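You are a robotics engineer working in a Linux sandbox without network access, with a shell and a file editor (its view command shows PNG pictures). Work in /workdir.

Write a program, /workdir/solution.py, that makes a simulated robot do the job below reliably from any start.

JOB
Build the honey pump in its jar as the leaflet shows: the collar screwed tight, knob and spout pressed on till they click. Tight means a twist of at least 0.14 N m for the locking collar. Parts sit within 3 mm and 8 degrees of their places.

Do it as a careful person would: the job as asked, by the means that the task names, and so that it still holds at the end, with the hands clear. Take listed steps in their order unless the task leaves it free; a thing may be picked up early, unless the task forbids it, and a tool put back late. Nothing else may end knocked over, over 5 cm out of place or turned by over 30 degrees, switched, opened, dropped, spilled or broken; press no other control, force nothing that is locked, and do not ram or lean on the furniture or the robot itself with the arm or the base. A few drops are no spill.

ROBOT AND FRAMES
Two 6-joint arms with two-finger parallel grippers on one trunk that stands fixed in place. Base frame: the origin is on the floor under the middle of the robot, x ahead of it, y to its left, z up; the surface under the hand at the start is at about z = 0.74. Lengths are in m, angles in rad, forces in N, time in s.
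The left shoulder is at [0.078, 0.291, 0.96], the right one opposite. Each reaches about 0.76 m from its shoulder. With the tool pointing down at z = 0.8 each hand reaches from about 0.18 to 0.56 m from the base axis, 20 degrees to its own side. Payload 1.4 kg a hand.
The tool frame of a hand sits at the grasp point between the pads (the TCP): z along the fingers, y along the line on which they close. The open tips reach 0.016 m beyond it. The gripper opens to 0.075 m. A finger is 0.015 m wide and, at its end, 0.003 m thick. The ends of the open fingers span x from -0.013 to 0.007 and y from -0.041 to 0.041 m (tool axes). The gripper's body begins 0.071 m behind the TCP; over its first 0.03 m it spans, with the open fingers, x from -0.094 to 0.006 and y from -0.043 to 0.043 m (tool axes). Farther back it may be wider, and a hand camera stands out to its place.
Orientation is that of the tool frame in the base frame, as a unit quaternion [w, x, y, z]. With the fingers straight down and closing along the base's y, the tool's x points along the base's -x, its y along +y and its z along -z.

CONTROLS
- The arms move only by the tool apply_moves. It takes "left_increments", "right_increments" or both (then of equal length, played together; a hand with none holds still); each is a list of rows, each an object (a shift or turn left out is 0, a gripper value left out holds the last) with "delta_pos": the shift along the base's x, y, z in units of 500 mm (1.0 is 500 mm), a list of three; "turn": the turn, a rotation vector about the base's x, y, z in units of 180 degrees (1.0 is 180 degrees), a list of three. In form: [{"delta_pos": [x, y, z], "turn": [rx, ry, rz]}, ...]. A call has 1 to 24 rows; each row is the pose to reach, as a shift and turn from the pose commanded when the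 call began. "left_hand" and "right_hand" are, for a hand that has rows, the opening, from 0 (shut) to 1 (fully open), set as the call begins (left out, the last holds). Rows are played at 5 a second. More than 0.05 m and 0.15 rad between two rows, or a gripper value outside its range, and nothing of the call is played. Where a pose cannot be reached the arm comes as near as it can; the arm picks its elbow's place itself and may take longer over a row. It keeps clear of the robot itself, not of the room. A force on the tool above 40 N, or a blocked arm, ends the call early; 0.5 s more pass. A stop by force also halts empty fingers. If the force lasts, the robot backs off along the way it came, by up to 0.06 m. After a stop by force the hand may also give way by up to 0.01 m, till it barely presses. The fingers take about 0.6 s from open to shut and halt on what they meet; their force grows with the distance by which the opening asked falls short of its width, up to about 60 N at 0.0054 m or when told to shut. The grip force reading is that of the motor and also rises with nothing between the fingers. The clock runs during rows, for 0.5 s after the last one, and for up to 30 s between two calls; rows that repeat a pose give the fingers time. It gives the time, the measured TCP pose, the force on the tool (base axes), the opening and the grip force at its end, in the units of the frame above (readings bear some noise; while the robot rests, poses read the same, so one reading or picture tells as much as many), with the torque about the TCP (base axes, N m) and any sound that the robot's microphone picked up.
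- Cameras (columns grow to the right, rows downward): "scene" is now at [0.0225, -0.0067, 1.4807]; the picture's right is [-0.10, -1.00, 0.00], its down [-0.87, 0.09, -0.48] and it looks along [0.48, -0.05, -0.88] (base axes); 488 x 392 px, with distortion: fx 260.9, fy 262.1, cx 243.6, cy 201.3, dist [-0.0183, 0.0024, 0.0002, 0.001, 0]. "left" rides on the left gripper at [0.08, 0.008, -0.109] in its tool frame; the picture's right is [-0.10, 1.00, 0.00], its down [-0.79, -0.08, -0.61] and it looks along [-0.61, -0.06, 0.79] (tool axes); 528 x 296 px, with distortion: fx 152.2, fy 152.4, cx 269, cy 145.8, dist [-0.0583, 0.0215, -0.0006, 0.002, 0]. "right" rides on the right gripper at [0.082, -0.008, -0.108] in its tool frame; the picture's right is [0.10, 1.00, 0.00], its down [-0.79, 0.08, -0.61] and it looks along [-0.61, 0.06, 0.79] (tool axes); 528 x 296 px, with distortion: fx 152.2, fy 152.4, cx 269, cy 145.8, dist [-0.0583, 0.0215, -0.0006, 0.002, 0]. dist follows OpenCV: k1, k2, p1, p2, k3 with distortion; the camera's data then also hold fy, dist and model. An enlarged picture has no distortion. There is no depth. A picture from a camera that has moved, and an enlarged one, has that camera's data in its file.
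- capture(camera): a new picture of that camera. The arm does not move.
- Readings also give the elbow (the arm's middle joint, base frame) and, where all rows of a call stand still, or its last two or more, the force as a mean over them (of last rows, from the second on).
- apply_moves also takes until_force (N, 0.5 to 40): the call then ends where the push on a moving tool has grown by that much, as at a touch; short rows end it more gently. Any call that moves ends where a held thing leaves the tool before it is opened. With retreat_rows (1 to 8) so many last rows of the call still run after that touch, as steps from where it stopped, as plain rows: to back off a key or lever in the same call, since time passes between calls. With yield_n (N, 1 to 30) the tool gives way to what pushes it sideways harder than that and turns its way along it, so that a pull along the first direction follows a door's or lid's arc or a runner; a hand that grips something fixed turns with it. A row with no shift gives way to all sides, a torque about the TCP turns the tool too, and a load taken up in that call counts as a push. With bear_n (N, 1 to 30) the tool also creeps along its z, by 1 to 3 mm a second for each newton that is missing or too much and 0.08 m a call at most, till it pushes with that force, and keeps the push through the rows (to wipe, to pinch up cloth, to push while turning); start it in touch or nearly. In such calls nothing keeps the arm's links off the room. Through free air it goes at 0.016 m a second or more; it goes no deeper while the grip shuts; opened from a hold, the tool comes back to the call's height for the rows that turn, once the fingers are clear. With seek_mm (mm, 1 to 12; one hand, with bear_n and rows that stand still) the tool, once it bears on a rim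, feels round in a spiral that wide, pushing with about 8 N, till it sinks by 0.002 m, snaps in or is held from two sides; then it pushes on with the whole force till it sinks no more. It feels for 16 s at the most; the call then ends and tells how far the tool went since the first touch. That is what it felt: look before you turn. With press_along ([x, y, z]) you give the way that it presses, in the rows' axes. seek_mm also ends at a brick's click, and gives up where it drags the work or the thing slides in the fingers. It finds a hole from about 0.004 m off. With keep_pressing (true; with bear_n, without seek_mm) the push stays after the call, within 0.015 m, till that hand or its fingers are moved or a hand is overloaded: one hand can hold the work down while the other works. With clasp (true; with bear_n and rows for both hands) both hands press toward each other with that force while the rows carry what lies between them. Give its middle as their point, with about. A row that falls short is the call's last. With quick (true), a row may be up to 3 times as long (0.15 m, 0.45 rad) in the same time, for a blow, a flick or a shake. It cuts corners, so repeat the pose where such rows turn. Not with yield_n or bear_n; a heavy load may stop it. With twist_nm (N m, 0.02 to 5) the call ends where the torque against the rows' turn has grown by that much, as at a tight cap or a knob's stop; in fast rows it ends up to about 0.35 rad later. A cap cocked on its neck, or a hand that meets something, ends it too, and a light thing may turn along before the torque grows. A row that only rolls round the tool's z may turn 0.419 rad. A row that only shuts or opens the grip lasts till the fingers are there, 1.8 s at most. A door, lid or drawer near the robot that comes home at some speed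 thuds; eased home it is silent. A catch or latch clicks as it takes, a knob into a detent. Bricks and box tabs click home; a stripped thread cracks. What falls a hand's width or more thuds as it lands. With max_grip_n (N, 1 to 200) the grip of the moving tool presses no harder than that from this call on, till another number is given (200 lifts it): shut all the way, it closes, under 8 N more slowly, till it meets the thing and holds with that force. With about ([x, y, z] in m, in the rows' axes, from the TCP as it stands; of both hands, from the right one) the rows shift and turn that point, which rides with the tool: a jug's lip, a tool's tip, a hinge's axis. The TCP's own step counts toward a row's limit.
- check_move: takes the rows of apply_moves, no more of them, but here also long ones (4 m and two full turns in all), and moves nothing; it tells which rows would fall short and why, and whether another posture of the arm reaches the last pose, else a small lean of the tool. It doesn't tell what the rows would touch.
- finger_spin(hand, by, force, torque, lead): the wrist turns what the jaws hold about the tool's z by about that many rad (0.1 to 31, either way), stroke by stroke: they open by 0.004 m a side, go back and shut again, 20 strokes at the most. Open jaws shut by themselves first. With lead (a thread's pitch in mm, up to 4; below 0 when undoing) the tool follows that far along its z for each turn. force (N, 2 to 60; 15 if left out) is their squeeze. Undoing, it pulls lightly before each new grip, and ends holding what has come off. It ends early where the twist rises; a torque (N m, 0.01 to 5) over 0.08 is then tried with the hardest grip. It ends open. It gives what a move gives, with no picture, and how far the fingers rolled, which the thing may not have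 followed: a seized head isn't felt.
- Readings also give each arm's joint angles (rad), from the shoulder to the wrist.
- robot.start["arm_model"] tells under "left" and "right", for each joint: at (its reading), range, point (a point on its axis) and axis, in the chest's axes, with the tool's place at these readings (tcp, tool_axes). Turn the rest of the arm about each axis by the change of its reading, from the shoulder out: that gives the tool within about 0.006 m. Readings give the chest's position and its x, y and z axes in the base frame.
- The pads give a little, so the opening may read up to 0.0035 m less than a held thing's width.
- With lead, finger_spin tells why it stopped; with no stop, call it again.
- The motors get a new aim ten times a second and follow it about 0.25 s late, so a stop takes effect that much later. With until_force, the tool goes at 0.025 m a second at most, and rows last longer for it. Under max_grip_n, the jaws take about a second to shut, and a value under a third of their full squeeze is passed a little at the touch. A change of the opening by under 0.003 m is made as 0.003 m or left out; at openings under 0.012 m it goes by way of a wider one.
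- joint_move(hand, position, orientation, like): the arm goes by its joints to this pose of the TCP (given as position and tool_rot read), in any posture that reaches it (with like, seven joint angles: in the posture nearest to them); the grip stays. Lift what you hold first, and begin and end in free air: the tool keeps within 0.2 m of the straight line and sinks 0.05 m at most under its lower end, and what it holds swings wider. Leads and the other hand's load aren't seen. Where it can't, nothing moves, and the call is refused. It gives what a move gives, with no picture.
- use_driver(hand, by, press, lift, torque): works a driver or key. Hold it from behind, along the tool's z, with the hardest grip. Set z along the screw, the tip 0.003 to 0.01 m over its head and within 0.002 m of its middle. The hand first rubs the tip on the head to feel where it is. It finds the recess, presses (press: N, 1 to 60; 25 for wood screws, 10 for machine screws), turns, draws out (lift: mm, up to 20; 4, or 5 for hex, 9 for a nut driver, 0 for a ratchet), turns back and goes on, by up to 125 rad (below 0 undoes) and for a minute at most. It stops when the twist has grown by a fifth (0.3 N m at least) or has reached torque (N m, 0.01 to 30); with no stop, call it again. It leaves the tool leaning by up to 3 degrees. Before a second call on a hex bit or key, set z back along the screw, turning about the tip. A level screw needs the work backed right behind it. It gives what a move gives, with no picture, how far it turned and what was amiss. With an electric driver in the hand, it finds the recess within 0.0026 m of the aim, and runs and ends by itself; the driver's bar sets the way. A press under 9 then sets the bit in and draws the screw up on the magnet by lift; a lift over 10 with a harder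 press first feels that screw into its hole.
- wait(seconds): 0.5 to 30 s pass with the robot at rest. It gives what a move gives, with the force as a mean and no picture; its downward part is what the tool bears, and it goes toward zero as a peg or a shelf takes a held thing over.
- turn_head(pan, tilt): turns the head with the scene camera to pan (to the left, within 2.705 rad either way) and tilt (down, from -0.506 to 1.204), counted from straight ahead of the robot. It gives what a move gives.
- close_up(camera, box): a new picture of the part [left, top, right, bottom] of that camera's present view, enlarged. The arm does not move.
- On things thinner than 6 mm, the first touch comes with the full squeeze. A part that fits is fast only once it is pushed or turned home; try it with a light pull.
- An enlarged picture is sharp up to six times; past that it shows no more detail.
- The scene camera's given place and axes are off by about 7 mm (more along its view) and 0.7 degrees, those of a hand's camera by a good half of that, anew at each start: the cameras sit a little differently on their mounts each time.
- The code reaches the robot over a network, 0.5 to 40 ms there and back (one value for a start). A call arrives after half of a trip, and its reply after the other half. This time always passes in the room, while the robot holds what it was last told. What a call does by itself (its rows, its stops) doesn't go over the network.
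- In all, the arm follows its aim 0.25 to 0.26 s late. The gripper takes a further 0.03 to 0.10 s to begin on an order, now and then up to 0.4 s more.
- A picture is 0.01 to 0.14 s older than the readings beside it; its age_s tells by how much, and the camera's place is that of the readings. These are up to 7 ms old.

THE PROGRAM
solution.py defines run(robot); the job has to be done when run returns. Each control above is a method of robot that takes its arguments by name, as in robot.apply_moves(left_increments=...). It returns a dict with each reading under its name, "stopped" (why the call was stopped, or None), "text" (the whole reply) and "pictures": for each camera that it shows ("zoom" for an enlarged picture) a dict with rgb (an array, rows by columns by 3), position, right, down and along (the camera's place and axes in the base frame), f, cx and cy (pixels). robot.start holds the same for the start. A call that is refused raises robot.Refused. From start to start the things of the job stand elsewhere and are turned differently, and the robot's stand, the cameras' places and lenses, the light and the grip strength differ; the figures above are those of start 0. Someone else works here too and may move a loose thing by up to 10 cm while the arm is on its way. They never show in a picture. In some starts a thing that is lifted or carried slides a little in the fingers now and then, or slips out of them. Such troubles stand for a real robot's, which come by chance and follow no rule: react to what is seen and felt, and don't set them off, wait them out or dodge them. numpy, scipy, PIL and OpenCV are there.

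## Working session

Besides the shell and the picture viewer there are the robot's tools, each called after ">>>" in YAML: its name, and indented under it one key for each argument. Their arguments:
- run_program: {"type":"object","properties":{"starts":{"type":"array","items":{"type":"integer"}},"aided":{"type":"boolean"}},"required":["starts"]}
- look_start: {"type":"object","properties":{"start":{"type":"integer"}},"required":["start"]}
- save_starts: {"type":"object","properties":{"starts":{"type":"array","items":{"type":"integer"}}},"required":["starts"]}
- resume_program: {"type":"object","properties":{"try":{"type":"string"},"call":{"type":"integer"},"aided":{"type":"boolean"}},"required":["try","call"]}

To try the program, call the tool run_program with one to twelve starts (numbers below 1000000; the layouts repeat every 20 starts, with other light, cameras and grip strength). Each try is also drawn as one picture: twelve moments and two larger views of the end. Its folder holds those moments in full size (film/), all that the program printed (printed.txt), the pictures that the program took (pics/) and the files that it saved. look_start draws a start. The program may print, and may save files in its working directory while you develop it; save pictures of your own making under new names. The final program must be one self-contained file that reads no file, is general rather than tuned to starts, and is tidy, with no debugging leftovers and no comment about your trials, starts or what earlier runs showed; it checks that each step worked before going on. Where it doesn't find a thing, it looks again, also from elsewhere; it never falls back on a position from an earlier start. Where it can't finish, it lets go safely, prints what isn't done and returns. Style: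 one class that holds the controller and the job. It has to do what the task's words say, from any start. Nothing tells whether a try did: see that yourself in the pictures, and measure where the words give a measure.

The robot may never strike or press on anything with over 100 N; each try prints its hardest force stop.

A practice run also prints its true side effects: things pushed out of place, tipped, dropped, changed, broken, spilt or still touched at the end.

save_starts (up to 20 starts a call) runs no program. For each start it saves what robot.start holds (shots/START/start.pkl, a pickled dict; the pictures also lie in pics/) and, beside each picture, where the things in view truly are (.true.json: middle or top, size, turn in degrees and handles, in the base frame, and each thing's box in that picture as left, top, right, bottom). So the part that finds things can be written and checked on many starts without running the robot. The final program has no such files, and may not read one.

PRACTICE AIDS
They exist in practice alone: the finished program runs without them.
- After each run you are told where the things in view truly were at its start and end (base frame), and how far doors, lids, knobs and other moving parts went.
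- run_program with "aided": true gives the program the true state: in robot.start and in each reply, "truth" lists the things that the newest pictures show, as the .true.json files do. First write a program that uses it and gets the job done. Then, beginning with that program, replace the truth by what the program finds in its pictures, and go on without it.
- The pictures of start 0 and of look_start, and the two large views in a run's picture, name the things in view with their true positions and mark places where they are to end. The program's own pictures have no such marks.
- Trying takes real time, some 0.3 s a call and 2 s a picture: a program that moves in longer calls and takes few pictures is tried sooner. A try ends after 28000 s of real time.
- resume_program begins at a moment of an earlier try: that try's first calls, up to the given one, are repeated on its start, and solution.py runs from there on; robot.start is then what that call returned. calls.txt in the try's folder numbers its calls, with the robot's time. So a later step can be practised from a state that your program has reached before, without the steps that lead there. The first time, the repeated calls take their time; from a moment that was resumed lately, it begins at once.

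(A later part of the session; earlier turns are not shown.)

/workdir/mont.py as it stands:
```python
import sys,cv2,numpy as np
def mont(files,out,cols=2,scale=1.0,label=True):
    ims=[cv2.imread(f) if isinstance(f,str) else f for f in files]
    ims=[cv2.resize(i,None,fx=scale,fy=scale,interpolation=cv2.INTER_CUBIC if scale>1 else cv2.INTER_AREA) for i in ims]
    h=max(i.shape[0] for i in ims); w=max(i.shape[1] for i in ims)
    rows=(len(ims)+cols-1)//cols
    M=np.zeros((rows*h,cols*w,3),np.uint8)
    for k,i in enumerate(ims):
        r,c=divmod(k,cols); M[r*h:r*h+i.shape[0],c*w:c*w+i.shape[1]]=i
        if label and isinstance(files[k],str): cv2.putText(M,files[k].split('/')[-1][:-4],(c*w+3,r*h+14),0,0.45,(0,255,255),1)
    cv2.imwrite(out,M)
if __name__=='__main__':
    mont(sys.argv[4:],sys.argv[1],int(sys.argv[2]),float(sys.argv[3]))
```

```bash
cd /workdir; cat src/d_wfind.py; cat dev/job.py; cat solution.py; cat lg
```

```text
# ---------------------------------------------------------------- finding loose parts

SEARCH_AREA = grid(steps(-230, 230, 5), steps(-340, 330, 5), [0]) * MM
SEARCH_AREA = SEARCH_AREA[clearance(pose(SEARCH_AREA), beads([Z], 8), [thing("", KEEP_OUT), thing("", JAR)]) > 0]


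def ground(points):
    """The height of the board or the table under points."""
    x, y = points[..., 0] / MM, points[..., 1] / MM
    return -BOARD_THICK * MM * ((np.abs(x - np.mean(BOARD_X)) > np.ptp(BOARD_X) / 2 - 2) | (np.abs(y) > BOARD_Y[1] - 2))


def on_pump(frame):
    """Whether a part in this pose is in the jar or over it."""
    return (np.abs(frame[..., :2, 3]) < (44 * MM, 70 * MM)).all(-1)


def headroom(form, frames):
    """How far a shape in these poses is above the board, and how far above the table beside it."""
    points = np.vstack([form.edges[form.edges[:, 6] == 0, :3], form.corners])
    points = carry(frames.astype(np.float32), points[thinned(len(points), 173)]).astype(np.float32)
    floor = ground(points)
    return np.array([np.where(side, points[..., 2] - floor, 1).min(-1) for side in (floor == 0, floor < 0)])


def leveller(part, frames):
    """The turns that bring a part from these poses to the nearest way in which it lies on a flat top."""
    up = frames[..., 2, :3]
    if part.round:
        nearest = part.ups[np.abs(np.arccos(up[..., 2:].clip(-1, 1)) - np.arccos(part.ups[:, 2])).argmin(-1)]
        nearest = nearest * Z + unit(up * (1, 1, 0)) * nearest[..., :1]
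    else:
        nearest = part.ups[(up @ part.ups.T).argmax(-1)]
    return pose(part.shape.middle, swing(up, nearest)) @ pose(-part.shape.middle)


def steadiness(part, frames):
    """1 for poses in which a part lies flat or leans across the board's edge, 0 for those in which it can't rest."""
    room = np.abs(headroom(part.shape, frames))
    lean = length(rotvec(leveller(part, frames)[..., :3, :3]))
    return 1 / (1 + np.minimum(room.max(0) / (3 * MM), lean / (5 * DEG) + room.min(0) / (3 * MM)) ** 2)


def lay_flat(part, frames):
    frames = frames @ inverse(leveller(part, frames))
    frames[..., 2, 3] -= headroom(part.shape, frames).min(0)
    return frames


def sketches(form, count=40):
    """A shape's visible outline, thinned out, from each of many sides."""
    if not hasattr(form, "sides"):
        height, turn = np.linspace(-0.995, 0.995, 200), 2.39996 * np.arange(200)
        form.sides = np.c_[np.sqrt(1 - height ** 2)[:, None] * np.c_[np.cos(turn), np.sin(turn)], height]
        form.sketches = []
        for eye in form.middle + 0.45 * form.sides:
            points, tangents = contour(form, eye)
            seen = np.flatnonzero(~hidden(eye, points, [thing("", form)]))
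            form.sketches.append(np.c_[points, tangents][seen[np.linspace(0, len(seen) - 1, count).astype(int)]])
        form.sketches = np.array(form.sketches, np.float32)
    return form.sides, form.sketches


def tints(view):
    """Where the picture is red, where yellow and where neither of these nor green."""
    red, green, blue = np.moveaxis(cv2.GaussianBlur(view.rgb, (0, 0), 1).astype(np.float32) + 8, 2, 0)
    masks = {"red": (red > 1.9 * green) & (red > 1.9 * blue), "yellow": (green > 1.6 * blue) & (red > 0.9 * green)}
    masks["plain"] = ~(masks["red"] | masks["yellow"] | (green > 1.15 * np.maximum(red, blue)))
    masks["red"] |= (cv2.dilate(np.uint8(masks["red"]), np.ones((25, 25))) > 0) & (red + green + blue < 150)
    return masks


def clues(view):
    """What a view shows beyond the things that are known: its other edges, and which pixels those things cover."""
    back = inverse(placed(view.chain))
    covered, explained = np.zeros((2, *view.size[::-1]), np.uint8)
    scale = view.focal[0] * MM / length(back[:3, 3])
    for item in view.things:
        _, pixels, normals = outline(view, item, view.things)
        for pixel, along in zip(pixels, normals[:, ::-1] * (3.5, -3.5) * scale):
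            cv2.line(explained, *np.int32([pixel - along, pixel + along]).tolist(), 1, 3)
        for piece in item.shape.solids if item.name not in ("board", "table", "room") else ():
            corners = carry(back @ placed(item.chain), piece.corners)
            hull = cv2.convexHull(np.int32(project(view, corners[corners[:, 2] > 0.03]).clip(-3000, 3000)))
            if hull is not None and (piece.reach > 12 * MM or item.name != "stands"):
                for mask in [covered] if item.name == "jar" else [covered, explained]:
                    cv2.fillConvexPoly(mask, hull, 1)
    return Record(view=view, back=back, scale=scale, distances=edge_distances(view, explained > 0), tints=tints(view),
                  covered=cv2.erode(covered, np.ones((3, 3))) > 0)


def evidence(clue, tint, tolerance):
    """Eight maps of how much an outline pixel speaks for a part of this tint."""
    blur = max(tolerance * clue.scale, 1.0)
    close = 1 / (1 + (clue.distances / np.float32(blur)) ** 2)
    tinted = cv2.dilate(np.uint8(clue.tints[tint]), np.ones((2 * int(blur) + 3,) * 2)) > 0
    worth = np.where(tinted, close - 0.5 * close.mean(0) + (-0.2 if tint == "plain" else 0.1), -0.25)
    return worth * ~clue.covered


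def weigh(form, frames, clue, maps):
    """How much a view speaks for each of these poses of a shape."""
    frames = (clue.back @ frames).astype(np.float32)
    middles = carry(frames, form.middle)
    off = np.abs(project(clue.view, middles) - clue.view.size / 2) - clue.view.size / 2
    seen = np.flatnonzero(off.max(1) < form.reach / MM * clue.scale / 2)
    sides, library = sketches(form)
    sketch = library[(-(middles[seen, None] @ frames[seen, :3, :3])[:, 0] @ sides.T).argmax(1)]
    turned = frames[seen, :3, :3].swapaxes(1, 2)
    local, tangents = sketch[..., :3] @ turned + frames[seen, None, :3, 3], sketch[..., 3:] @ turned
    along = tangents[..., :2] - local[..., :2] * (tangents[..., 2:] / local[..., 2:])
    scores = np.zeros(len(frames))
    scores[seen] = look_up(maps, project(clue.view, local), along[..., ::-1] * np.float32((1, -1))).mean(1)
    return scores


def busy_places(found, tint, area):
    """The places on the board and around it at which nearly all views show something of this tint."""
    places = area + np.outer(ground(area) + 10 * MM, Z)
    votes = np.zeros((2, len(places)))
    for clue in found:
        size = 2 * int(12 * clue.scale) + 1
        marks = (clue.distances.min(0) < 1) & (cv2.dilate(np.uint8(clue.tints[tint]), np.ones((3, 3))) > 0)
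        busy = cv2.blur(np.float32(marks), (size, size)) * size > 0.8
        states = np.broadcast_to(np.where(clue.covered, 0, 2 - busy), (8,) + busy.shape)
        state = look_up(states, project(clue.view, carry(clue.back, places)), places)
        votes += state == 1, state == 2
    return places[votes[0] > 3 * votes[1]]


def likely_poses(part, found, chance, area=SEARCH_AREA):
    """A few poses of a part that the views speak for, bred from random ones on the ground."""
    places, form, count = busy_places(found, part.tint, area), part.shape, part.tries
    if not len(places):
        return []
    places = chance.choice(places, count) + chance.normal(0, 3 * MM, (count, 3))
    at_edge = np.ptp(ground(places[:, None] + hoop(form.reach, 0, count=8)), axis=1) > 0
    leans = chance.normal(0, 0.35, (count, 3)) * np.outer(chance.random(count) < 0.05 + 0.5 * at_edge, (1, 1, 0))
    frames = (pose(places, rot(leans)) @ spin(Z, chance.uniform(0, 2 * np.pi, count))
              @ pose(rotation=swing(chance.choice(part.ups, count), Z))
              @ chance.choice(part.symmetries, count) @ pose(-form.middle))
    frames[:, 2, 3] -= headroom(form, frames).min(0)
    for tolerance in 3 + form.reach / 0.025, 4, 3.2, 2.5, 2, 1.5, 1.2:
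        scores = sum(weigh(form, frames, clue, evidence(clue, part.tint, tolerance)) for clue in found)
        order = np.argsort(-scores)[:2000]
        frames = frames[order]
        frames = frames[np.argsort(-scores[order] * (tolerance + steadiness(part, frames)))]
        kinds = np.c_[carry(frames, form.middle)[:, :2] / 0.01, frames[:, :3, 2] / 0.4, frames[:, :3, 1] / 0.4]
        kinds = kinds[:, :5 if part.round else 8].round()
        best = frames[np.sort(np.unique(kinds, axis=0, return_index=True)[1])[:int(12 * tolerance ** 2)]]
        spread = 0.5 * tolerance * MM * np.array([1, 1, 1] + [2 / form.reach] * 2 + [(2 + 9 * part.round) / form.reach])
        changes = chance.normal(0, spread * chance.uniform(0.3, 1.5, (4000, 1)))
        frames = twisted(np.resize(best, (4000, 4, 4)) @ pose(form.middle), changes) @ pose(-form.middle)
        frames[:2000] = lay_flat(part, frames[:2000])
        frames[2000:3600, 2, 3] -= headroom(form, frames[2000:3600]).min(0)
        frames[-len(best):] = best
    return best[:4]


def fit_part(part, link, views, slacks=(1.5 * MM, 0.8 * MM, 0)):
    """Fits a loose part to the views; one that lies nearly flat is taken to lie flat."""
    def hold():
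        if "ball" in part.name:
            link.pose = pose(link.pose[:3, 3])
        flat = lay_flat(part, link.pose)
        if length(twist(flat, link.pose) / np.repeat([4 * MM, 0.2 * MM / part.shape.reach + 6 * DEG], 3)) < 1:
            link.pose = flat
    return fit(views, [link], slacks, [part.name], hold)


def showing(views, part, *chain):
    """The same views, with a part taken to be at the end of this chain, or with none, left out."""
    added = [thing(part.name, part.shape, *chain)] if chain else []
    return [Record(**{**vars(view), "things": [item for item in view.things if item.name != part.name] + added})
            for view in views]


def knob_likeness(view, frame):
    """How well red fills the knob's outline and ends there; seen from below, it has to show its dark hole."""
    camera, corners = placed(view.chain), carry(frame, SHAPES["knob"].corners)
    middle = carry(frame, SHAPES["knob"].middle)
    rim = corners[cv2.convexHull(np.float32(project(view, carry(inverse(camera), corners))), returnPoints=False)[:, 0]]
    rim = rim[~hidden(camera[:3, 3], rim, view.things, start=50 * MM)]
    if not len(rim):
        return 0.0
    red, green, _ = np.moveaxis(colours(view, middle + np.multiply.outer((0.88, 1.12), rim - middle)), 2, 0)
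    inside, outside = red > 1.5 * green
    hole, face = colours(view, carry(frame, np.array([hoop(2.5, 0), hoop(12, 0)]) * MM))[..., 0].mean(1)
    holeless = unit(camera[:3, 3] - middle) @ frame[:3, 2] < -0.3 and hole > 0.75 * face
    return (inside & ~outside).mean() * (0.2 if holeless else 1)


def support(part, frame, clue):
    """How much a view speaks for a pose of a part."""
    score = weigh(part.shape, frame[None], clue, evidence(clue, part.tint, 1.2))[0]
    return score * knob_likeness(clue.view, frame) ** 2 if part.name == "knob" and score > 0 else score


def best_fit(part, frames, found):
    """The best fitting node for a part from these poses on, and how much views from several places speak for it."""
    best = 0.0, None
    if part.name == "knob" and len(frames):
        frames = [*frames, lay_flat(part, pose(carry(frames[0], part.shape.middle)))]
    for frame in frames:
        link = node(frame, 3 * MM, 5 * DEG)
        fit_part(part, link, showing([clue.view for clue in found], part, link))
        places = {}
        for clue in found:
            places.setdefault(id(clue.view.chain[0]), []).append(support(part, link.pose, clue))
        scores = np.sort([max(each, key=abs) for each in places.values()])
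        score = (scores.sum() - 0.5 * scores[-1]) * (0.6 + 0.4 * steadiness(part, link.pose))
        if not on_pump(pose(carry(link.pose, part.shape.corners))).any():
            best = max(best, (score, link), key=lambda item: item[0])
    return best
"""dev harness: logs the methods, saves overlays and states"""
import sys; sys.path.insert(0,'/workdir/dev')
from kit import *
import kit
SHOTS=[]; LOG=[None]
def truth_err(J,part):
    T=truth_of(J.layout); n=part.name.split()[-1]
    if n not in T or n=='ball' or 'jar' not in T or not part.chain: return ''
    o=np.array(T['jar']['centre'])*(1,1,0)+(0,0,.754); F=placed(part.chain)
    tilt=angle_between(F[:3,2],Z)/DEG; tt=T[n].get('tilt',0)
    if n in('ring','spring'): tilt=min(tilt,180-tilt); tt=min(tt,180-tt)
    return '%.1f/%.0f'%(length(carry(F,part.shape.middle)+o-T[n]['centre'])/MM,tilt-tt)
def layout_of(): return int(os.getcwd().split('start')[-1].split('_')[0])%20
class Slim(pickle.Pickler):
    def persistent_id(s,o): return 'T' if isinstance(o,np.ndarray) and o.dtype==np.float32 and o.ndim==3 and o.shape[2]==3 and o.shape[0]>200 else None
class Fat(pickle.Unpickler):
    def persistent_load(s,pid): return None
def load(path):
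    J,n=Fat(open('/workdir/runs/'+path+'.pkl','rb')).load(); T={}
    for p in J.parts:
        for v in p.views:
            if v.tensor is None:
                if id(v.rgb) not in T: T[id(v.rgb)]=make_view(dict(rgb=v.rgb,f=1,cx=0,cy=0,position=Z,right=X,down=Y,along=Z)).tensor
                v.tensor=T[id(v.rgb)]
    return J,n
def save_state(J,name):
    r,t=J.robot,J.troubles; J.robot=J.troubles=J.shown=None
    with open(name+'.pkl','wb') as f: Slim(f).dump((J,r.n))
    J.robot,J.troubles=r,t; P(f'== state {name} at call {r.n}')
def desc(t): return 'tilt %.0f head %.0f'%(angle_between(t[:3,2],-Z)/DEG,np.arctan2(t[1,2],t[0,2])/DEG)
def P(*a): print(*a,flush=True,file=LOG[0] or sys.stdout)
def where(part):
    if not part.chain: return 'nowhere'
    F=placed(part.chain); return f"{(F[:3,3]/MM).round(1)} {(rotvec(F[:3,:3])/DEG).round(1) if not part.round else (F[:3,2]).round(2)}"
class Job(HoneyPump):
    verbose=1
    def tag(s): return f'[{s.robot.n}]'
    def shot(s,views,text,names=None):
        for k,v in enumerate(views):
            im=draw(v,1,rad=.55,text=f'{s.robot.n} {text}' if not k else '',names=names)
            views[k]=v; SHOTS.append(cv2.resize(im,(round(im.shape[1]*296/im.shape[0]),296)))
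        os.makedirs('s',exist_ok=True); cv2.imwrite(f's/{s.robot.n:04d}.jpg',np.hstack(SHOTS),[1,90]); SHOTS.clear()
    def take(s,reply):
        super().take(reply)
        extra=[l[:170] for l in reply['text'].split('\n') if not l.startswith(('time_s','left_','right_','chest','head pan','left joints','right joints','stops so far'))]
        if extra: P(s.tag(),'!!',extra,[a.angles.round(2) for a in s.arms] if 'reach' in reply['text'] else '')
    def persist(s,step,*a):
        name=step.__name__+('_'+a[0].name.replace(' ','_') if a else ''); s.finished=getattr(s,'finished',[])
        if name in s.finished: return True
        def logged(*a):
            try: step(*a)
            except Exception as e:
                tb=traceback.extract_tb(e.__traceback__)
                P(s.tag(),'TROUBLE',name,repr(e)[:200],' < '.join(f.name for f in tb[::-1] if f.filename.endswith('core.py')))
                if not isinstance(e,RuntimeError): P(traceback.format_exc())
                s.trouble_count=getattr(s,'trouble_count',0)+1
                if s.trouble_count>s.most_troubles: raise KeyError('too many troubles')
                raise
        ok=super().persist(logged,*a)
        P(s.tag(),'DONE' if ok else 'FAILED',name,'t=%.0f'%s.reply['time_s'])
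        if ok:
            s.finished.append(name)
            if name!='find_kit': save_state(s,name.replace('install_',''))
        return ok
    def survey(s,gaze,views):
        V=super().survey(gaze,views)
        P(s.tag(),'survey',' | '.join(f'{p.name[:4]} {p.score:.2f} {truth_err(s,p)}' for p in s.parts if not p.done and len(p.chain)<2))
        mont([draw(v,1,rad=.6) for v in V[-8:]],f'survey{s.robot.n}.png',4,1); return V
    def confirm(s,arm,part,afresh=False):
        was=placed(part.chain); r=super().confirm(arm,part,afresh)
        if on_pump(was): return r
        P(s.tag(),'confirm',part.name,arm.name,'%.2f'%part.score,'agree %.2f'%agreement(showing(part.views[-1:],part,*(part.chain or (node(was),))),part.name)[0],truth_err(s,part),mm(twist(was,placed(part.chain))) if r else 'GONE')
        s.shot(showing(part.views[-1:],part,*(part.chain or (node(was),))),f'{part.name} {part.score:.2f}'); return r
    def plan_pick(s,part):
        t=time.process_time(); r=super().plan_pick(part); P(s.tag(),'plan',part.name,r.arm.name,np.round([r.cost,r.risk],2),'w %.1f'%(r.width/MM),desc(placed(part.chain)@r.grip@r.skew),'SKEW%.0f'%(length(rotvec(r.skew[:3,:3]))/DEG)*bool(not r.along),'at',where(part),'%.0fs'%(time.process_time()-t)); return r
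    def plan_drag(s,part):
        t=time.process_time(); r=super().plan_drag(part); P(s.tag(),'plan_drag',r and (r[0].name,desc(r[1]),(r[2]/MM).round()),'%.0fs'%(time.process_time()-t)); return r
    def set_down(s,arm,*a):
        part=arm.part; r=super().set_down(arm,*a); P(s.tag(),'set_down',r,where(part),a[2:]); return r
    def put(s,arm,turn,depth):
        P(s.tag(),'put',arm.part.name,arm.name,desc(s.tool_over(arm,arm.part.seat.gates[0],turn,0)),depth/MM,'cost %.1f'%s.seat_costs(arm,arm.part,s.holding(arm)).min())
        h=super().put(arm,turn,depth); P(s.tag(),'  in, offset',(s.offset(arm,arm.part.seat.gates[-1],turn)/MM).round(1),'helpers',len(h)); return h
    def line_up(s,arm,tool,direction,within,point=(0,0,0)):
        e=lambda: ((carry(arm.tool.pose,point)-carry(tool,point))/MM).round(1)
        n=s.robot.n; m0=e()
        try: super().line_up(arm,tool,direction,within,point)
        finally:
            if s.verbose and s.robot.n>n: P(s.tag(),'  line_up',s.robot.n-n,m0,'->',e())
    def watch(s,part,frame,hands):
        r=super().watch(part,frame,hands); V=s.shown
        P(s.tag(),'watch',part.name,'%.2f'%part.score,where(part),np.round([agreement([v],part.name)[0] for v in V],2)); s.shot(V,'watch '+part.name); return r
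    def peer(s,part):
        s.shown=None; r=super().peer(part)
        if s.shown:
            v,a,b=s.shown; B=colours(v,b).mean(1); A=colours(v,a).mean(1) if len(a) else np.zeros(1)
            P(s.tag(),'peer',part.name,r,'n',len(a),'spot %.0f rim %.0f/%.0f ratio %.2f'%(A.mean(),B.mean(),np.median(B),A.mean()/B.mean()),'eye',(placed(v.chain)[:3,3]/MM).round())
            s.shot([v],'peer '+part.name,names=['x']); pickle.dump((slim(v),a,b),open(f'peer{s.robot.n}_{part.name[:2]}_{int(part.offered)}.pk','wb'))
        else: P(s.tag(),'peer',part.name,'NO POSTURE')
        return r
    def install(s,part):
        if part.seat.shades and not part.offered and s.references: s.peer(part)
        super().install(part)
    def twist_test(s,arm,stroke):
        t=super().twist_test(arm,stroke); P(s.tag(),'twist_test %.2f'%t); return t
    def turn_collar(s,arm,stroke):
        v,s.verbose=s.verbose,0
        try: r=super().turn_collar(arm,stroke)
        finally: s.verbose=v
        P(s.tag(),'  stroke',arm.name,len(stroke),r); return r
    def glide(s,arm,tool,*a,**k):
        r=super().glide(arm,tool,*a,**k)
        if s.verbose>1 or not r or arm.push: P(s.tag(),'  glide',arm.push,((arm.tool.pose-tool)[:3,3]/MM).round(1),'F',s.reply[arm.name+'_wrist_force'],s.reply[arm.name+'_ft_torque'])
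        return r
    def grasp(s,arm,width,force):
        try: super().grasp(arm,width,force)
        finally:
            if s.verbose: P(s.tag(),'  grasp %.1f -> %.1f  %.0fN'%(width/MM,arm.width/MM,s.reply[arm.name+'_grasp_force']))
    def measure(s,arm,around,radius,helpers=(),hosts=()):
        held=arm.part.chain[1]; was=held.pose; F0=s.held_pose(arm); H=[placed(h.chain) for h in hosts]; V=super().measure(arm,around,radius,helpers,hosts)
        d=held.pose@inverse(was); F=s.held_pose(arm)
        P(s.tag(),'measure',arm.part.name,'slip',mm(twist(np.eye(4),d)),'at',(F[:3,3]/MM).round(1),(F[:2,2]/DEG).round(1),'agree',np.round([agreement([v],arm.part.name)[0] for v in V],2),*[f'host {where(h)}' for h in hosts if h.chain])
        s.shot(V,'measure '+arm.part.name); return V
def resume(robot,path):
    spy=Spy(robot); J,spy.n=load(path); J.robot=spy; J.troubles=RuntimeError,ValueError,robot.Refused
    refresh(J); J.reply=robot.start; return spy,J
def refresh(J):
    for p,q in zip(J.parts,kit_parts()):
        for k,v in vars(q).items():
            if k not in('chain','views','done','guesses','offered','tried') or not hasattr(p,k): setattr(p,k,v)
    J.set_seats(); J.trouble_count=0
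def offline(path):
    J,n=load(path); J.robot=Record(n=n); refresh(J); return J
def near(J,arm,q,w=None,within=.06):
    f=true_links(arm,q); w=arm.width if w is None else w
    for it in J.standing():
        it=Record(**{**vars(it),'margin':0})
        r=[min(clearance(f[6]@pose(s*w/2*Y),FINGER_BEADS[s],[it],.1) for s in(-1,1)),clearance(f[6],PALM_BEADS,[it],.1)]+[clearance(f[k],b,[it],.1) for k,b in LIMB_BEADS.items()]
        if min(r)<within: print('   ',it.name,(np.array(r)/MM).round())
def play(robot,state=None,references=False,most=6,verbose=1):
    t0=time.time(); LOG[0]=open('log.txt','w')
    if state: spy,J=resume(robot,state)
    else: spy=Spy(robot); J=Job(spy); J.layout=layout_of()
    J.references,J.most_troubles,J.verbose=references,most,verbose
    try: J.build()
    except Exception as e: P(traceback.format_exc()); print('CRASH',repr(e))
    print('real %.0f cpu %.0f'%(time.time()-t0,time.process_time()))
import sys; sys.path.insert(0,'/workdir/dev')
from job import *
def run(robot): play(robot,most=5)
#!/bin/bash
# lg RUN from to : log lines between two calls
awk -v a=$2 -v b=$3 '/^\[[0-9]+\]/{n=substr($1,2,length($1)-2)+0} n>=a&&n<=b' runs/$1/log.txt | grep -v "stops so far: [0-9]*'\] $\|== state\|^  \|^$" | sed 's/  */ /g; s/\[ /[/g; s/ \]/]/g' | cut -c1-${4:-190}
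```

```bash
cd /workdir; ls runs/051_start4 | head -40; grep -n "TROUBLE\|DONE\|!!" runs/051_start4/log.txt | grep -v "stops so far: [0-9]*'\] $" | cut -c1-220 | head -60
```

```text
body.pkl
calls.txt
collar.pkl
film
film.png
find_parts.pkl
first_ball.pkl
lid.pkl
log.txt
peer231_fi_1.pk
peer265_se_1.pk
peer318_sp_1.pk
pics
plunger.pkl
printed.txt
s
second_ball.pkl
solution.py
spring.pkl
survey130.png
survey29.png
1:[7] DONE find_kit t=4
3:[29] DONE find_parts t=31
26:[99] TROUBLE install_body RuntimeError('the right arm did not get through') travel < put < install
27:[105] !! ['heard: thud'] 
49:[197] DONE install_body t=339
61:[226] !! ['heard: thud'] 
63:[231] DONE install_first_ball t=392
76:[265] DONE install_second_ball t=442
92:[318] DONE install_spring t=515
106:[367] DONE install_plunger t=575
124:[434] DONE install_lid t=646
147:[511] DONE install_collar t=720
161:[600] !! ['stopped in row 4 (right hand): the torque grew by the amount asked; the commanded pose is now the measured one'] 
164:[615] !! ['stopped in row 3 (right hand): the torque grew by the amount asked; the commanded pose is now the measured one'] 
167:[629] !! ['stopped in row 3 (right hand): the torque grew by the amount asked; the commanded pose is now the measured one'] 
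170:[644] !! ['stopped in row 2 (right hand): the torque grew by the amount asked; the commanded pose is now the measured one'] 
173:[658] !! ['stopped in row 2 (right hand): the torque grew by the amount asked; the commanded pose is now the measured one'] 
176:[672] !! ['stopped in row 2 (right hand): the torque grew by the amount asked; the commanded pose is now the measured one'] 
179:[686] !! ['stopped in row 2 (right hand): the torque grew by the amount asked; the commanded pose is now the measured one'] 
182:[696] TROUBLE tighten_collar RuntimeError('the collar does not come tight') tighten
184:[711] !! ['stopped in row 3 (right hand): the torque grew by the amount asked; the commanded pose is now the measured one'] 
187:[726] !! ['stopped in row 3 (right hand): the torque grew by the amount asked; the commanded pose is now the measured one'] 
190:[740] !! ['stopped in row 3 (right hand): the torque grew by the amount asked; the commanded pose is now the measured one'] 
193:[755] !! ['stopped in row 3 (right hand): the torque grew by the amount asked; the commanded pose is now the measured one'] 
196:[769] !! ['stopped in row 2 (right hand): the torque grew by the amount asked; the commanded pose is now the measured one'] 
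199:[783] !! ['stopped in row 4 (right hand): the torque grew by the amount asked; the commanded pose is now the measured one'] 
202:[797] !! ['stopped in row 24 (right hand): the torque grew by the amount asked; the commanded pose is now the measured one'] 
205:[811] !! ['stopped in row 2 (right hand): the torque grew by the amount asked; the commanded pose is now the measured one'] 
208:[825] !! ['stopped in row 2 (right hand): the torque grew by the amount asked; the commanded pose is now the measured one'] 
211:[839] !! ['stopped in row 2 (right hand): the torque grew by the amount asked; the commanded pose is now the measured one'] 
214:[853] !! ['stopped in row 3 (right hand): the torque grew by the amount asked; the commanded pose is now the measured one'] 
217:[867] !! ['stopped in row 2 (right hand): the torque grew by the amount asked; the commanded pose is now the measured one'] 
220:[881] !! ['stopped in row 3 (right hand): the torque grew by the amount asked; the commanded pose is now the measured one'] 
223:[896] !! ['stopped in row 2 (right hand): the torque grew by the amount asked; the commanded pose is now the measured one'] 
226:[910] !! ['stopped in row 3 (right hand): the torque grew by the amount asked; the commanded pose is now the measured one'] 
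229:[924] !! ['stopped in row 3 (right hand): the torque grew by the amount asked; the commanded pose is now the measured one'] 
232:[934] TROUBLE tighten_collar RuntimeError('the collar does not come tight') tighten
233:[946] !! ['stopped in row 20 (right hand): the torque grew by the amount asked; the commanded pose is now the measured one'] 
236:[960] !! ['stopped in row 2 (right hand): the torque grew by the amount asked; the commanded pose is now the measured one'] 
239:[974] !! ['stopped in row 4 (right hand): the torque grew by the amount asked; the commanded pose is now the measured one'] 
242:[989] !! ['stopped in row 2 (right hand): the torque grew by the amount asked; the commanded pose is now the measured one'] 
245:[1004] !! ['stopped in row 2 (right hand): the torque grew by the amount asked; the commanded pose is now the measured one'] 
248:[1018] !! ['stopped in row 3 (right hand): the torque grew by the amount asked; the commanded pose is now the measured one'] 
251:[1032] !! ['stopped in row 2 (right hand): the torque grew by the amount asked; the commanded pose is now the measured one'] 
254:[1046] !! ['stopped in row 2 (right hand): the torque grew by the amount asked; the commanded pose is now the measured one'] 
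257:[1060] !! ['stopped in row 2 (right hand): the torque grew by the amount asked; the commanded pose is now the measured one'] 
260:[1074] !! ['stopped in row 2 (right hand): the torque grew by the amount asked; the commanded pose is now the measured one'] 
263:[1087] !! ['stopped in row 24 (right hand): the torque grew by the amount asked; the commanded pose is now the measured one'] 
264:[1088] !! ['stopped (right hand): the held thing left the tool; the commanded pose is now the measured one'] 
267:[1101] !! ['stopped in row 2 (right hand): the torque grew by the amount asked; the commanded pose is now the measured one'] 
270:[1115] !! ['stopped in row 2 (right hand): the torque grew by the amount asked; the commanded pose is now the measured one'] 
273:[1129] !! ['stopped in row 3 (right hand): the torque grew by the amount asked; the commanded pose is now the measured one'] 
276:[1143] !! ['stopped in row 3 (right hand): the torque grew by the amount asked; the commanded pose is now the measured one'] 
279:[1157] !! ['stopped in row 4 (right hand): the held thing left the tool; the commanded pose is now the measured one'] 
282:[1168] TROUBLE tighten_collar RuntimeError('the collar does not come tight') tighten
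284:[1184] !! ['stopped in row 21 (right hand): the torque grew by the amount asked; the commanded pose is now the measured one'] 
287:[1198] !! ['stopped in row 4 (right hand): the torque grew by the amount asked; the commanded pose is now the measured one'] 
290:[1213] !! ['stopped in row 3 (right hand): the torque grew by the amount asked; the commanded pose is now the measured one'] 
293:[1227] !! ['stopped in row 3 (right hand): the torque grew by the amount asked; the commanded pose is now the measured one'] 
296:[1242] !! ['stopped in row 2 (right hand): the torque grew by the amount asked; the commanded pose is now the measured one'] 
```

```bash
cd /workdir; cat dev/kit.py | head -80; cat dev/dummy.py
```

```text
"""dev helpers: drawing, logging, truth"""
import sys,time,pickle,os,json,glob,traceback
sys.path.insert(0,'/workdir'); sys.path.insert(0,'/workdir/dev')
import core
from core import *
from mont import mont
np.set_printoptions(precision=4,suppress=True,linewidth=170)
def draw(view,scale=2,names=None,rad=0.7,text=''):
    im=cv2.resize(view.rgb[:,:,::-1],None,fx=scale,fy=scale,interpolation=cv2.INTER_CUBIC)
    for it in view.things:
        if not len(it.shape.edges) or (names and it.name not in names): continue
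        _,px,n=outline(view,it,view.things)
        for p in (px+0.5)*scale-0.5: cv2.circle(im,(int(p[0]*16),int(p[1]*16)),int(16*rad),(255,0,255) if it.name in LANDMARKS else (0,255,255) if 'finger' in it.name else (0,255,0),-1,cv2.LINE_AA,4)
    if text: cv2.putText(im,text,(3,16),0,.55,(0,0,0),3); cv2.putText(im,text,(3,16),0,.55,(0,255,255),1)
    return im
def mm(t): return np.r_[t[...,:3]*1000,t[...,3:]/DEG].round(1)
class Spy:
    """counts and times the robot's calls"""
    def __init__(s,robot): s.r=robot; s.start=robot.start; s.Refused=robot.Refused; s.n=0; s.t={}; s.truth={}; s.tape=[robot.start]
    def __getattr__(s,name):
        f=getattr(s.r,name)
        def call(**kw):
            t=time.time(); r=f(**kw); s.n+=1; e=s.t.setdefault(name,[0,0]); e[0]+=1; e[1]=round(e[1]+time.time()-t,1)
            for k in r.get('truth') or []: s.truth[k['name'].split()[-1]]=k
            pass
            s.now=r.get('time_s',0)
            return r
        return call
def truth_of(layout):
    f=f'/tmp/truth{layout}.pkl'
    if not os.path.exists(f):
        T={}
        for g in glob.glob('/workdir/shots/*/pics/*.true.json'):
            if int(g.split('/')[3])%20==layout:
                for t in json.load(open(g))['things']: T.setdefault(t['name'].split()[-1],t)
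        pickle.dump(T,open(f,'wb'))
    return pickle.load(open(f,'rb'))
def slim(v): return Record(**{k:x for k,x in v.__dict__.items() if k not in('tensor','distances','camera')},cam=v.camera.name)

class Replay:
    def __init__(s,run):
        s.tape=pickle.load(open(f'/workdir/runs/{run}/tape.pkl','rb')); s.start=s.tape[0]; s.k=0; s.Refused=KeyError
    def __getattr__(s,name):
        def call(**kw):
            s.k+=1; n,_,r=s.tape[s.k]; assert n==name,(s.k,n,name); return r
        return call
def revive(v):
    """recompute the tensor of a slimmed view"""
    w=make_view(dict(rgb=v.rgb,f=v.focal[0],fy=v.focal[1],cx=v.centre[0]+.5,cy=v.centre[1]+.5,position=v.told[:3,3],right=v.told[:3,0],down=v.told[:3,1],along=v.told[:3,2]))
    v.tensor=w.tensor; v.camera=Record(name=v.cam); return v
def crops(V,point,radius=.06,size=230,names=None,most=6):
    """enlarged crops around a world point from the views that show it"""
    out=[]
    for v in V:
        p=carry(inverse(placed(v.chain)),point); c=project(v,p); r=v.focal[0]*radius/max(p[2],.01)
        if p[2]<=0 or (c<0).any() or (c>v.size).any(): continue
        s=size/2/r; im=cv2.warpAffine(v.rgb[:,:,::-1],np.array([[s,0,size/2-s*c[0]],[0,s,size/2-s*c[1]]]),(size,size),flags=cv2.INTER_CUBIC)
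        for it in v.things:
            if len(it.shape.edges) and (it.name in names if names else True):
                for q in (outline(v,it,v.things)[1]-c)*s+size/2:
                    if (abs(q)<2000).all(): cv2.circle(im,(int(q[0]*16),int(q[1]*16)),9,(255,0,255) if it.name in LANDMARKS else (0,255,255) if 'finger' in it.name else (0,255,0),-1,cv2.LINE_AA,4)
        out.append((-r,im))
    out=[im for _,im in sorted(out,key=lambda t:t[0])][:most]
    return out+[np.zeros((size,size,3),np.uint8)]*(most-len(out))
"""kinematic dummy: planning and routing without a simulator"""
import sys; sys.path.insert(0,'/workdir/dev')
from job import *
import job
class Fake:
    Refused=KeyError; n=0; now=0
class Dummy(Job):
    def __init__(s,layout):
        f=Fake(); f.start=pickle.load(open(f'/workdir/shots/{layout}/start.pkl','rb')); s.layout=layout
        super().__init__(f); s.most_troubles=1; s.references=False; s.verbose=0; s.rows=0; s.target=None
        s.real=pickle.load(open(f'/workdir/dev/poses{layout}.pkl','rb')); s.strokes=0
    def find_kit(s):
        T=truth_of(s.layout); o=np.array(T['jar']['centre'])*(1,1,0)+(0,0,.754); s.set_kit(pose(o))
        for a in s.arms:
            a.mount.pose=a.mount.prior; s.jump(a,a.rest)
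        s.scene.chain=(node(inverse(pose(o))@told_camera(s.scene.lens)),)
    def jump(s,arm,q): arm.aim=arm.wanted=arm.angles=q; s.renew(arm)
    def trim(s,*a): pass
    def send(s,arm,aims,**o):
        s.rows+=len(aims); s.robot.n+=1+len(aims)//24; s.robot.now+=len(aims)*.2+.5
        if len(aims): arm.aim=aims[-1]
        arm.angles=arm.wanted
        if arm.name+'_hand' in o: arm.width=max(o[arm.name+'_hand']*FULL_OPENING,s.target or 0)
        s.renew(arm); return True
    def grasp(s,arm,width,force): s.target=width; HoneyPump.grasp(s,arm,width,force); s.target=None
    def survey(s,gaze,views):
        s.look_over(gaze)
        for p in s.parts:
            if not p.done and not p.chain: p.chain=(node(s.real[p.name]),)
        return []
    def scene_views(s): return []
    def look(s,*a): return [None,None]
    def confirm(s,arm,part,afresh=False): return True
    def measure(s,*a,**k): return []
    def watch(s,part,frame,hands): part.chain=(node(frame),); P('   watch',part.name,[h.name for h in hands]); return True
    def peer(s,part):
        gate=part.seat.gates[0]; mouth=carry(placed(gate.host.chain),gate.point)
        h=s.view_closely(mouth,(0.17,0.2,0.24),lambda sights:-40*sights[:,2,2],squints=steps(-40,40,20)*DEG)
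        P('   peer',[(a.name,(placed(a.chain)[:3,3]-mouth).round(3)) for a in h]); return bool(h)
    def press(s,arm):
        q=arm.wanted; f=links(q); arm.push=33
        while np.abs(yielding(arm,q)).max()>MOST_YIELD: arm.push-=1
        P('   press lever %.0f most push %.0f'%(length((f[6]-f[3])[:2,3])/MM,arm.push),q.round(2)); arm.push=0; s.clicked=True
    def glide(s,*a,**k): return HoneyPump.glide(s,*a,**k)
    def turn_collar(s,arm,stroke):
        HoneyPump.turn_collar(s,arm,stroke); s.strokes+=len(stroke)*5
        if s.strokes>1080: P('   strokes of',len(stroke),arm.name); return np.inf
        return 0.
    def twist_test(s,*a): return s.strokes>1080
    def find_route(s,arm,goal,strays=0):
        t=time.process_time(); r=super().find_route(arm,goal,strays); t=time.process_time()-t
        if strays or t>2: P('   route',strays,r is not None,'%.1fs'%t)
        return r
    def drive(s,arm,route,*a,**k):
        lw=leeway(np.array(route)).min()
        if lw<0: P('   LEEWAY %.2f'%lw,[f.name for f in traceback.extract_stack()[-6:-1]])
        return super().drive(arm,route,*a,**k)
job.save_state=lambda *a: None
if __name__=='__main__':
    for L in map(int,sys.argv[1:]):
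        LOG[0]=open(f'/tmp/dummy{L}.txt','w'); t=time.time(); J=Dummy(L)
        try: J.build()
        except Exception: P(traceback.format_exc())
        print(L,'real %.0f sim %.0f'%(time.time()-t,J.robot.now),flush=True)
```

```bash
cd /workdir; ./lg 051_start4 29 140 220; sed -n '95,110p' runs/051_start4/calls.txt | cut -c1-200
```

```text
[29] survey body 0.26 1.9/-0 | firs 0.17 | seco 0.15 | spri 0.44 0.8/0 | plun 0.46 0.6/0 | lid 1.00 0.7/0 | coll 0.84 1.6/-1 | ring 1.62 0.8/0 | knob 1.95 0.7/0 | spou 0.22 2.1/0
[29] DONE find_parts t=31
[32] confirm body left 0.26 agree 0.70 1.9/-0 [0. 0. 0. 0.1 -0. 0.]
[32] plan body left [17.84 3.57] w 24.5 tilt 47 head 24 at [137.5 224.5 5.2] [-105.3 -36.3 -105.3] 6s
[36] confirm body left 0.11 agree 0.53 1.8/-0 [-0. -0.1 -0.1 -0.1 0. -0.]
[41] line_up 3 [0.4 0.2 3.1] -> [0.3 1.3 -0.1]
[43] grasp 24.5 -> 23.8 52N
[47] measure body slip [-4.4 -1.9 -2.7 -2.2 -2.9 2.] at [131.8 226.1 33.2] [45. 35.4] agree [0.84 0.77]
[52] set_down True [12.6 185.1 22.2] [-103.6 -37.4 -104.5] (np.float64(inf),)
[55] confirm body left 0.35 agree 0.73 133.2/1 [1.2 1.7 -2.9 0.6 -1.3 0.5]
[55] plan body left [9.11 1.48] w 24.5 tilt 33 head -79 at [11.5 181.9 23.3] [-104.6 -37.9 -102.8] 6s
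[59] confirm body left 0.28 agree 0.69 128.1/0 [-4. 1.5 4.5 -0.1 0.8 -0.6]
[65] line_up 4 [0.4 -1.8 3.1] -> [-0.7 0.4 0.7]
[67] grasp 24.5 -> 24.6 53N
[71] measure body slip [0.8 0.7 4.1 1.1 -2.8 -0.2] at [18.8 183.5 48.5] [42. 38.9] agree [0.65 0.68]
[77] set_down True [-97. 90.4 -1.8] [-0. -0.7 120.5] (np.float64(inf),)
[81] confirm body right 0.29 agree 0.68 327.2/-90 [-3.3 -0.7 1.8 0.5 0.2 2.4]
[81] plan body right [1.91 0.65] w 31.6 tilt 38 head 93 at [-94.8 87.9 0.] [0. -0. 122.9] 0s
[85] confirm body right 0.25 agree 0.65 327.6/-90 [-0.3 0.4 0. 0. 0. -0.2]
[93] line_up 6 [-1.4 -1. -1.6] -> [0.9 -0.5 1.8]
[95] grasp 31.6 -> 31.6 53N
[99] measure body slip [-0.8 0.1 1.1 -0. 0. -0.8] at [-93.4 86.4 42.6] [-0.3 0.5] agree [0.62 0.59]
[99] put body right tilt 37 head -30 16.0 cost 1.0
[99] TROUBLE install_body RuntimeError('the right arm did not get through') travel < put < install
[105] !! ['heard: thud'] 
[105] set_down True [-91.7 59.5 14.5] [-1. -0.6 59.4] ()
[109] confirm body right -0.10 agree 0.09 GONE
[130] survey body 0.88 404.3/0 | firs 0.38 | seco 0.34 | spri 0.46 0.8/0 | plun 0.41 0.5/0 | lid 0.65 0.6/0 | coll 0.53 1.7/-2 | ring 1.41 0.8/0 | knob 0.00 | spou 0.25 1.2/0
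[133] confirm body right 0.23 agree 0.61 404.1/0 [0. -0. -0.1 0.1 0. 0.]
[133] plan body right [7.83 1.09] w 31.6 tilt 38 head 59 at [-97.9 43.2 19.2] [46. -81.2 46.] 6s
[137] confirm body right 0.08 agree 0.61 404.1/-0 [0. -0. 0. 0.1 0. 0.]
95 176.4 s apply_moves
96 178.1 s apply_moves
97 178.2 s capture
98 178.2 s close_up
99 178.3 s close_up
100 182.1 s apply_moves
101 188.1 s apply_moves
102 190.3 s apply_moves
103 191.8 s apply_moves
104 193.0 s apply_moves
105 194.8 s apply_moves
106 198.9 s apply_moves
107 202.1 s apply_moves
108 202.1 s capture
109 202.2 s close_up
110 206.5 s apply_moves
```

```bash
cd /workdir; for s in 12 14 17; do echo == $s; grep -n "TROUBLE\|!!" runs/051_start$s/log.txt | grep -v "stops so far: [0-9]*'\] $\|torque grew" | cut -c1-330 | head -14; done
```

```text
== 12
8:[36] TROUBLE install_body RuntimeError('the body was not where it had been') pick < bring < install
32:[125] !! ['heard: thud'] 
51:[172] TROUBLE install_spring RuntimeError('the spring was not where it had been') pick < bring < install
92:[328] TROUBLE install_lid RuntimeError('the right arm did not get through') travel < set_down < bring < install
100:[351] TROUBLE install_lid RuntimeError('the right arm did not get through') travel < set_down < bring < install
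108:[374] TROUBLE install_lid RuntimeError('the right arm did not get through') travel < set_down < bring < install
205:[720] !! ['heard: snap'] 
223:[766] !! ['heard: snap'] 
== 14
29:[106] !! ['heard: thud'] 
43:[138] !! ['heard: thud'] 
82:[249] TROUBLE install_lid RuntimeError('the right arm did not get through') travel < set_down < bring < install
87:[268] !! ["right hand out of reach, approached as far as the arm can: row 23 (row 23: the arm would meet the robot's body; short by 0.011 m and 0.017 rad)"] [array([0.82, 0.05, 1.56, 1.37, 0.  , 0.01]), array([ 1.12,  0.94,  2.01, -0.92, -1.24,  0.44])]
88:[269] TROUBLE install_lid RuntimeError('the right arm did not get through') travel < pick < bring < install
89:[271] !! ["right hand out of reach, approached as far as the arm can: row 8 (row 8: the arm would meet the robot's body; short by 0.006 m and 0.0 rad)", 'the right forearm leant on something, up to 6 N'] [array([0.82, 0.05, 1.56, 1.38, 0.  , 0.01]), array([ 1.18,  0.88,  2.06, -0.79, -1.3 ,  0.57])]
169:[561] !! ['heard: thud', 'stopped in row 13 (left hand): the held thing left the tool; the commanded pose is now the measured one'] 
170:[562] TROUBLE install_knob RuntimeError('the knob slipped out of the fingers') send < drive < follow < travel < put < install
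185:[628] !! ['heard: snap'] 
195:[650] !! ['stopped in row 6 (right hand): the held thing left the tool; the commanded pose is now the measured one'] 
196:[651] TROUBLE install_spout RuntimeError('the spout slipped out of the fingers') send < drive < glide < lift < bring < install
212:[746] !! ['the right tool went since the first touch: [0.0002, -0.0007, -0.0122]', 'stopped in row 2 (right hand): it sank and bears again, or is held from two sides; the commanded pose is now the measured one'] 
216:[751] !! ['stopped in row 2 (right hand): the arm was blocked (hand on something outside); the commanded pose is now the measured one'] 
226:[778] !! ['heard: snap'] 
== 17
22:[80] TROUBLE install_first_ball RuntimeError('the right arm did not get through') travel < pick < bring < install
32:[106] !! ['heard: thud'] 
46:[144] !! ['heard: thud'] 
81:[279] !! ['the right tool went since the first touch: [0.0032, 0.0022, 0.0003]'] 
92:[306] TROUBLE install_lid RuntimeError('the right arm did not get through') travel < set_down < bring < install
94:[312] TROUBLE install_lid RuntimeError('the right arm did not get through') travel < set_down < bring < install
95:[313] !! ['right hand out of reach, approached as far as the arm can: row 10 (row 10: joint 4 at its end (1 is at the shoulder); short by 0.006 m and 0.0 rad)'] [array([ 0.81,  0.05,  1.57,  1.38,  0.01, -0.  ]), array([-0.81,  0.11,  1.37,  1.52, -0.  , -0.02])]
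98:[318] TROUBLE install_lid RuntimeError('the right arm did not get through') travel < set_down < bring < install
99:[319] !! ['right hand out of reach, approached as far as the arm can: row 10 (row 10: joint 4 at its end (1 is at the shoulder); short by 0.007 m and 0.0 rad)'] [array([ 0.81,  0.05,  1.57,  1.38,  0.01, -0.  ]), array([-0.81,  0.1 ,  1.36,  1.53,  0.  , -0.01])]
102:[324] TROUBLE install_lid RuntimeError('the right arm did not get through') travel < set_down < bring < install
103:[325] !! ['right hand out of reach, approached as far as the arm can: row 10 (row 10: joint 4 at its end (1 is at the shoulder); short by 0.006 m and 0.0 rad)'] [array([ 0.81,  0.05,  1.57,  1.38,  0.01, -0.  ]), array([-0.81,  0.1 ,  1.37,  1.52, -0.  , -0.01])]
106:[330] TROUBLE install_lid RuntimeError('the right arm did not get through') travel < set_down < bring < install
```

```bash
cd /workdir; ./lg 051_start17 280 335 200; ./lg 051_start14 225 275 200
```

```text
[281] in, offset [3.9 2.7 -30.8] helpers 1
[288] watch plunger 0.66 [-1.1 20.7 84.] [-0. 0. 1.] [0.64 0.72 0.64]
[288] DONE install_plunger t=430
[292] confirm lid right 0.26 agree 0.72 0.8/0 [-0.2 -0.3 0. -0. -0. -0.]
[292] plan lid right [15.13 0.93] w 9.5 tilt 45 head -43 at [65.3 -205.7 0.] [-0. -0. -132.6] 1s
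[296] confirm lid right 0.31 agree 0.59 0.8/0 [-0. -0. -0. -0. -0. -0.]
[299] line_up 2 [0.9 2.8 0.4] -> [1.1 -0.2 1.6]
[302] grasp 9.5 -> 11.3 52N
[306] measure lid slip [-1.9 0.2 0.2 0. -0.3 0.1] at [61.6 -205.2 36.8] [1.2 -0.1] agree [0.84 0.79]
[306] TROUBLE install_lid RuntimeError('the right arm did not get through') travel < set_down < bring < install
[312] measure lid slip [0.3 -0.1 -0.5 0.1 -0.1 -0.1] at [-346.5 -400.1 249.] [21.1 -23.1] agree [0.79 0.8]
[312] TROUBLE install_lid RuntimeError('the right arm did not get through') travel < set_down < bring < install
[313] !! ['right hand out of reach, approached as far as the arm can: row 10 (row 10: joint 4 at its end (1 is at the shoulder); short by 0.006 m and 0.0 rad)'] [array([0.81, 0.05, 1.57, 1.38, 0.01, -
[314] glide 0.0 [-0.9 -3.3 -14.1] F [-0.3, 0.1, -2.1] [0.0, 0.02, -0.01]
[318] measure lid slip [-0. -0. -0. 0. -0.1 0.] at [-344.6 -398.9 251.6] [20.5 -23.3] agree [0.8 0.8]
[318] TROUBLE install_lid RuntimeError('the right arm did not get through') travel < set_down < bring < install
[319] !! ['right hand out of reach, approached as far as the arm can: row 10 (row 10: joint 4 at its end (1 is at the shoulder); short by 0.007 m and 0.0 rad)'] [array([0.81, 0.05, 1.57, 1.38, 0.01, -
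[320] glide 0.0 [2.2 -1.1 -10.8] F [-0.1, 0.3, -1.6] [0.0, 0.04, 0.0]
[324] measure lid slip [0. 0. -0.1 0.1 0.1 -0.] at [-344.5 -400.3 252.7] [20.5 -23.2] agree [0.79 0.83]
[324] TROUBLE install_lid RuntimeError('the right arm did not get through') travel < set_down < bring < install
[325] !! ['right hand out of reach, approached as far as the arm can: row 10 (row 10: joint 4 at its end (1 is at the shoulder); short by 0.006 m and 0.0 rad)'] [array([0.81, 0.05, 1.57, 1.38, 0.01, -
[326] glide 0.0 [-0.1 -3. -11.9] F [-0.6, -0.2, -1.2] [0.02, 0.02, -0.04]
[330] measure lid slip [-0. 0. 0.2 -0. -0. -0.] at [-344.1 -400.3 251.2] [20.6 -23.5] agree [0.82 0.8]
[330] TROUBLE install_lid RuntimeError('the right arm did not get through') travel < set_down < bring < install
Traceback (most recent call last):
RuntimeError: the right arm did not get through
During handling of the above exception, another exception occurred:
Traceback (most recent call last):
KeyError: 'too many troubles'
[231] watch plunger 0.61 [0.2 18.9 83.6] [0. -0. 1.] [0.63 0.56 0.62]
[231] DONE install_plunger t=311
[235] confirm lid right 0.19 agree 0.59 0.9/0 [0.2 0.4 -0. -0. 0. -0.1]
[235] plan lid right [9.51 0.87] w 9.5 tilt 38 head -14 at [76.9 -175.9 0.] [-0. -0. -104.] 1s
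[239] confirm lid right 0.15 agree 0.49 0.8/0 [-0.1 0. 0. 0. -0. 0.]
[243] line_up 2 [3.3 0.8 3.7] -> [0.5 -0.7 0.8]
[245] grasp 9.5 -> 11.2 55N
[249] measure lid slip [-0.7 0.4 -0.2 0.3 -0.5 0.4] at [76.9 -176.2 39.1] [0.3 0.4] agree [0.83 0.88]
[249] TROUBLE install_lid RuntimeError('the right arm did not get through') travel < set_down < bring < install
[255] measure lid slip [0.5 -0.3 -0.5 -0.1 0.3 -0.1] at [-287.8 -544.9 251.1] [16.9 -19.7] agree [0.79 0.72]
[261] set_down True [-126. 1.7 3.8] [-2.1 0.7 -98.5] (np.float64(inf),)
[265] confirm lid left 0.45 agree 0.80 272.4/0 [-1.6 -2.8 -3.9 1.7 1. 1.1]
[265] plan lid right [3.67 1.82] w 9.5 tilt 83 head -7 at [-128.6 3.6 0.] [-0. 0. -97.4] 0s
[268] !! ["right hand out of reach, approached as far as the arm can: row 23 (row 23: the arm would meet the robot's body; short by 0.011 m and 0.017 rad)"] [array([0.82, 0.05, 1.56, 1.37, 0. , 0.01])
[269] TROUBLE install_lid RuntimeError('the right arm did not get through') travel < pick < bring < install
[271] !! ["right hand out of reach, approached as far as the arm can: row 8 (row 8: the arm would meet the robot's body; short by 0.006 m and 0.0 rad)", 'the right forearm leant on something, up to 6 
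[272] glide 0.0 [15.6 -4.1 1.6] F [-0.8, -1.2, 0.3] [0.03, -0.03, 0.01]
```

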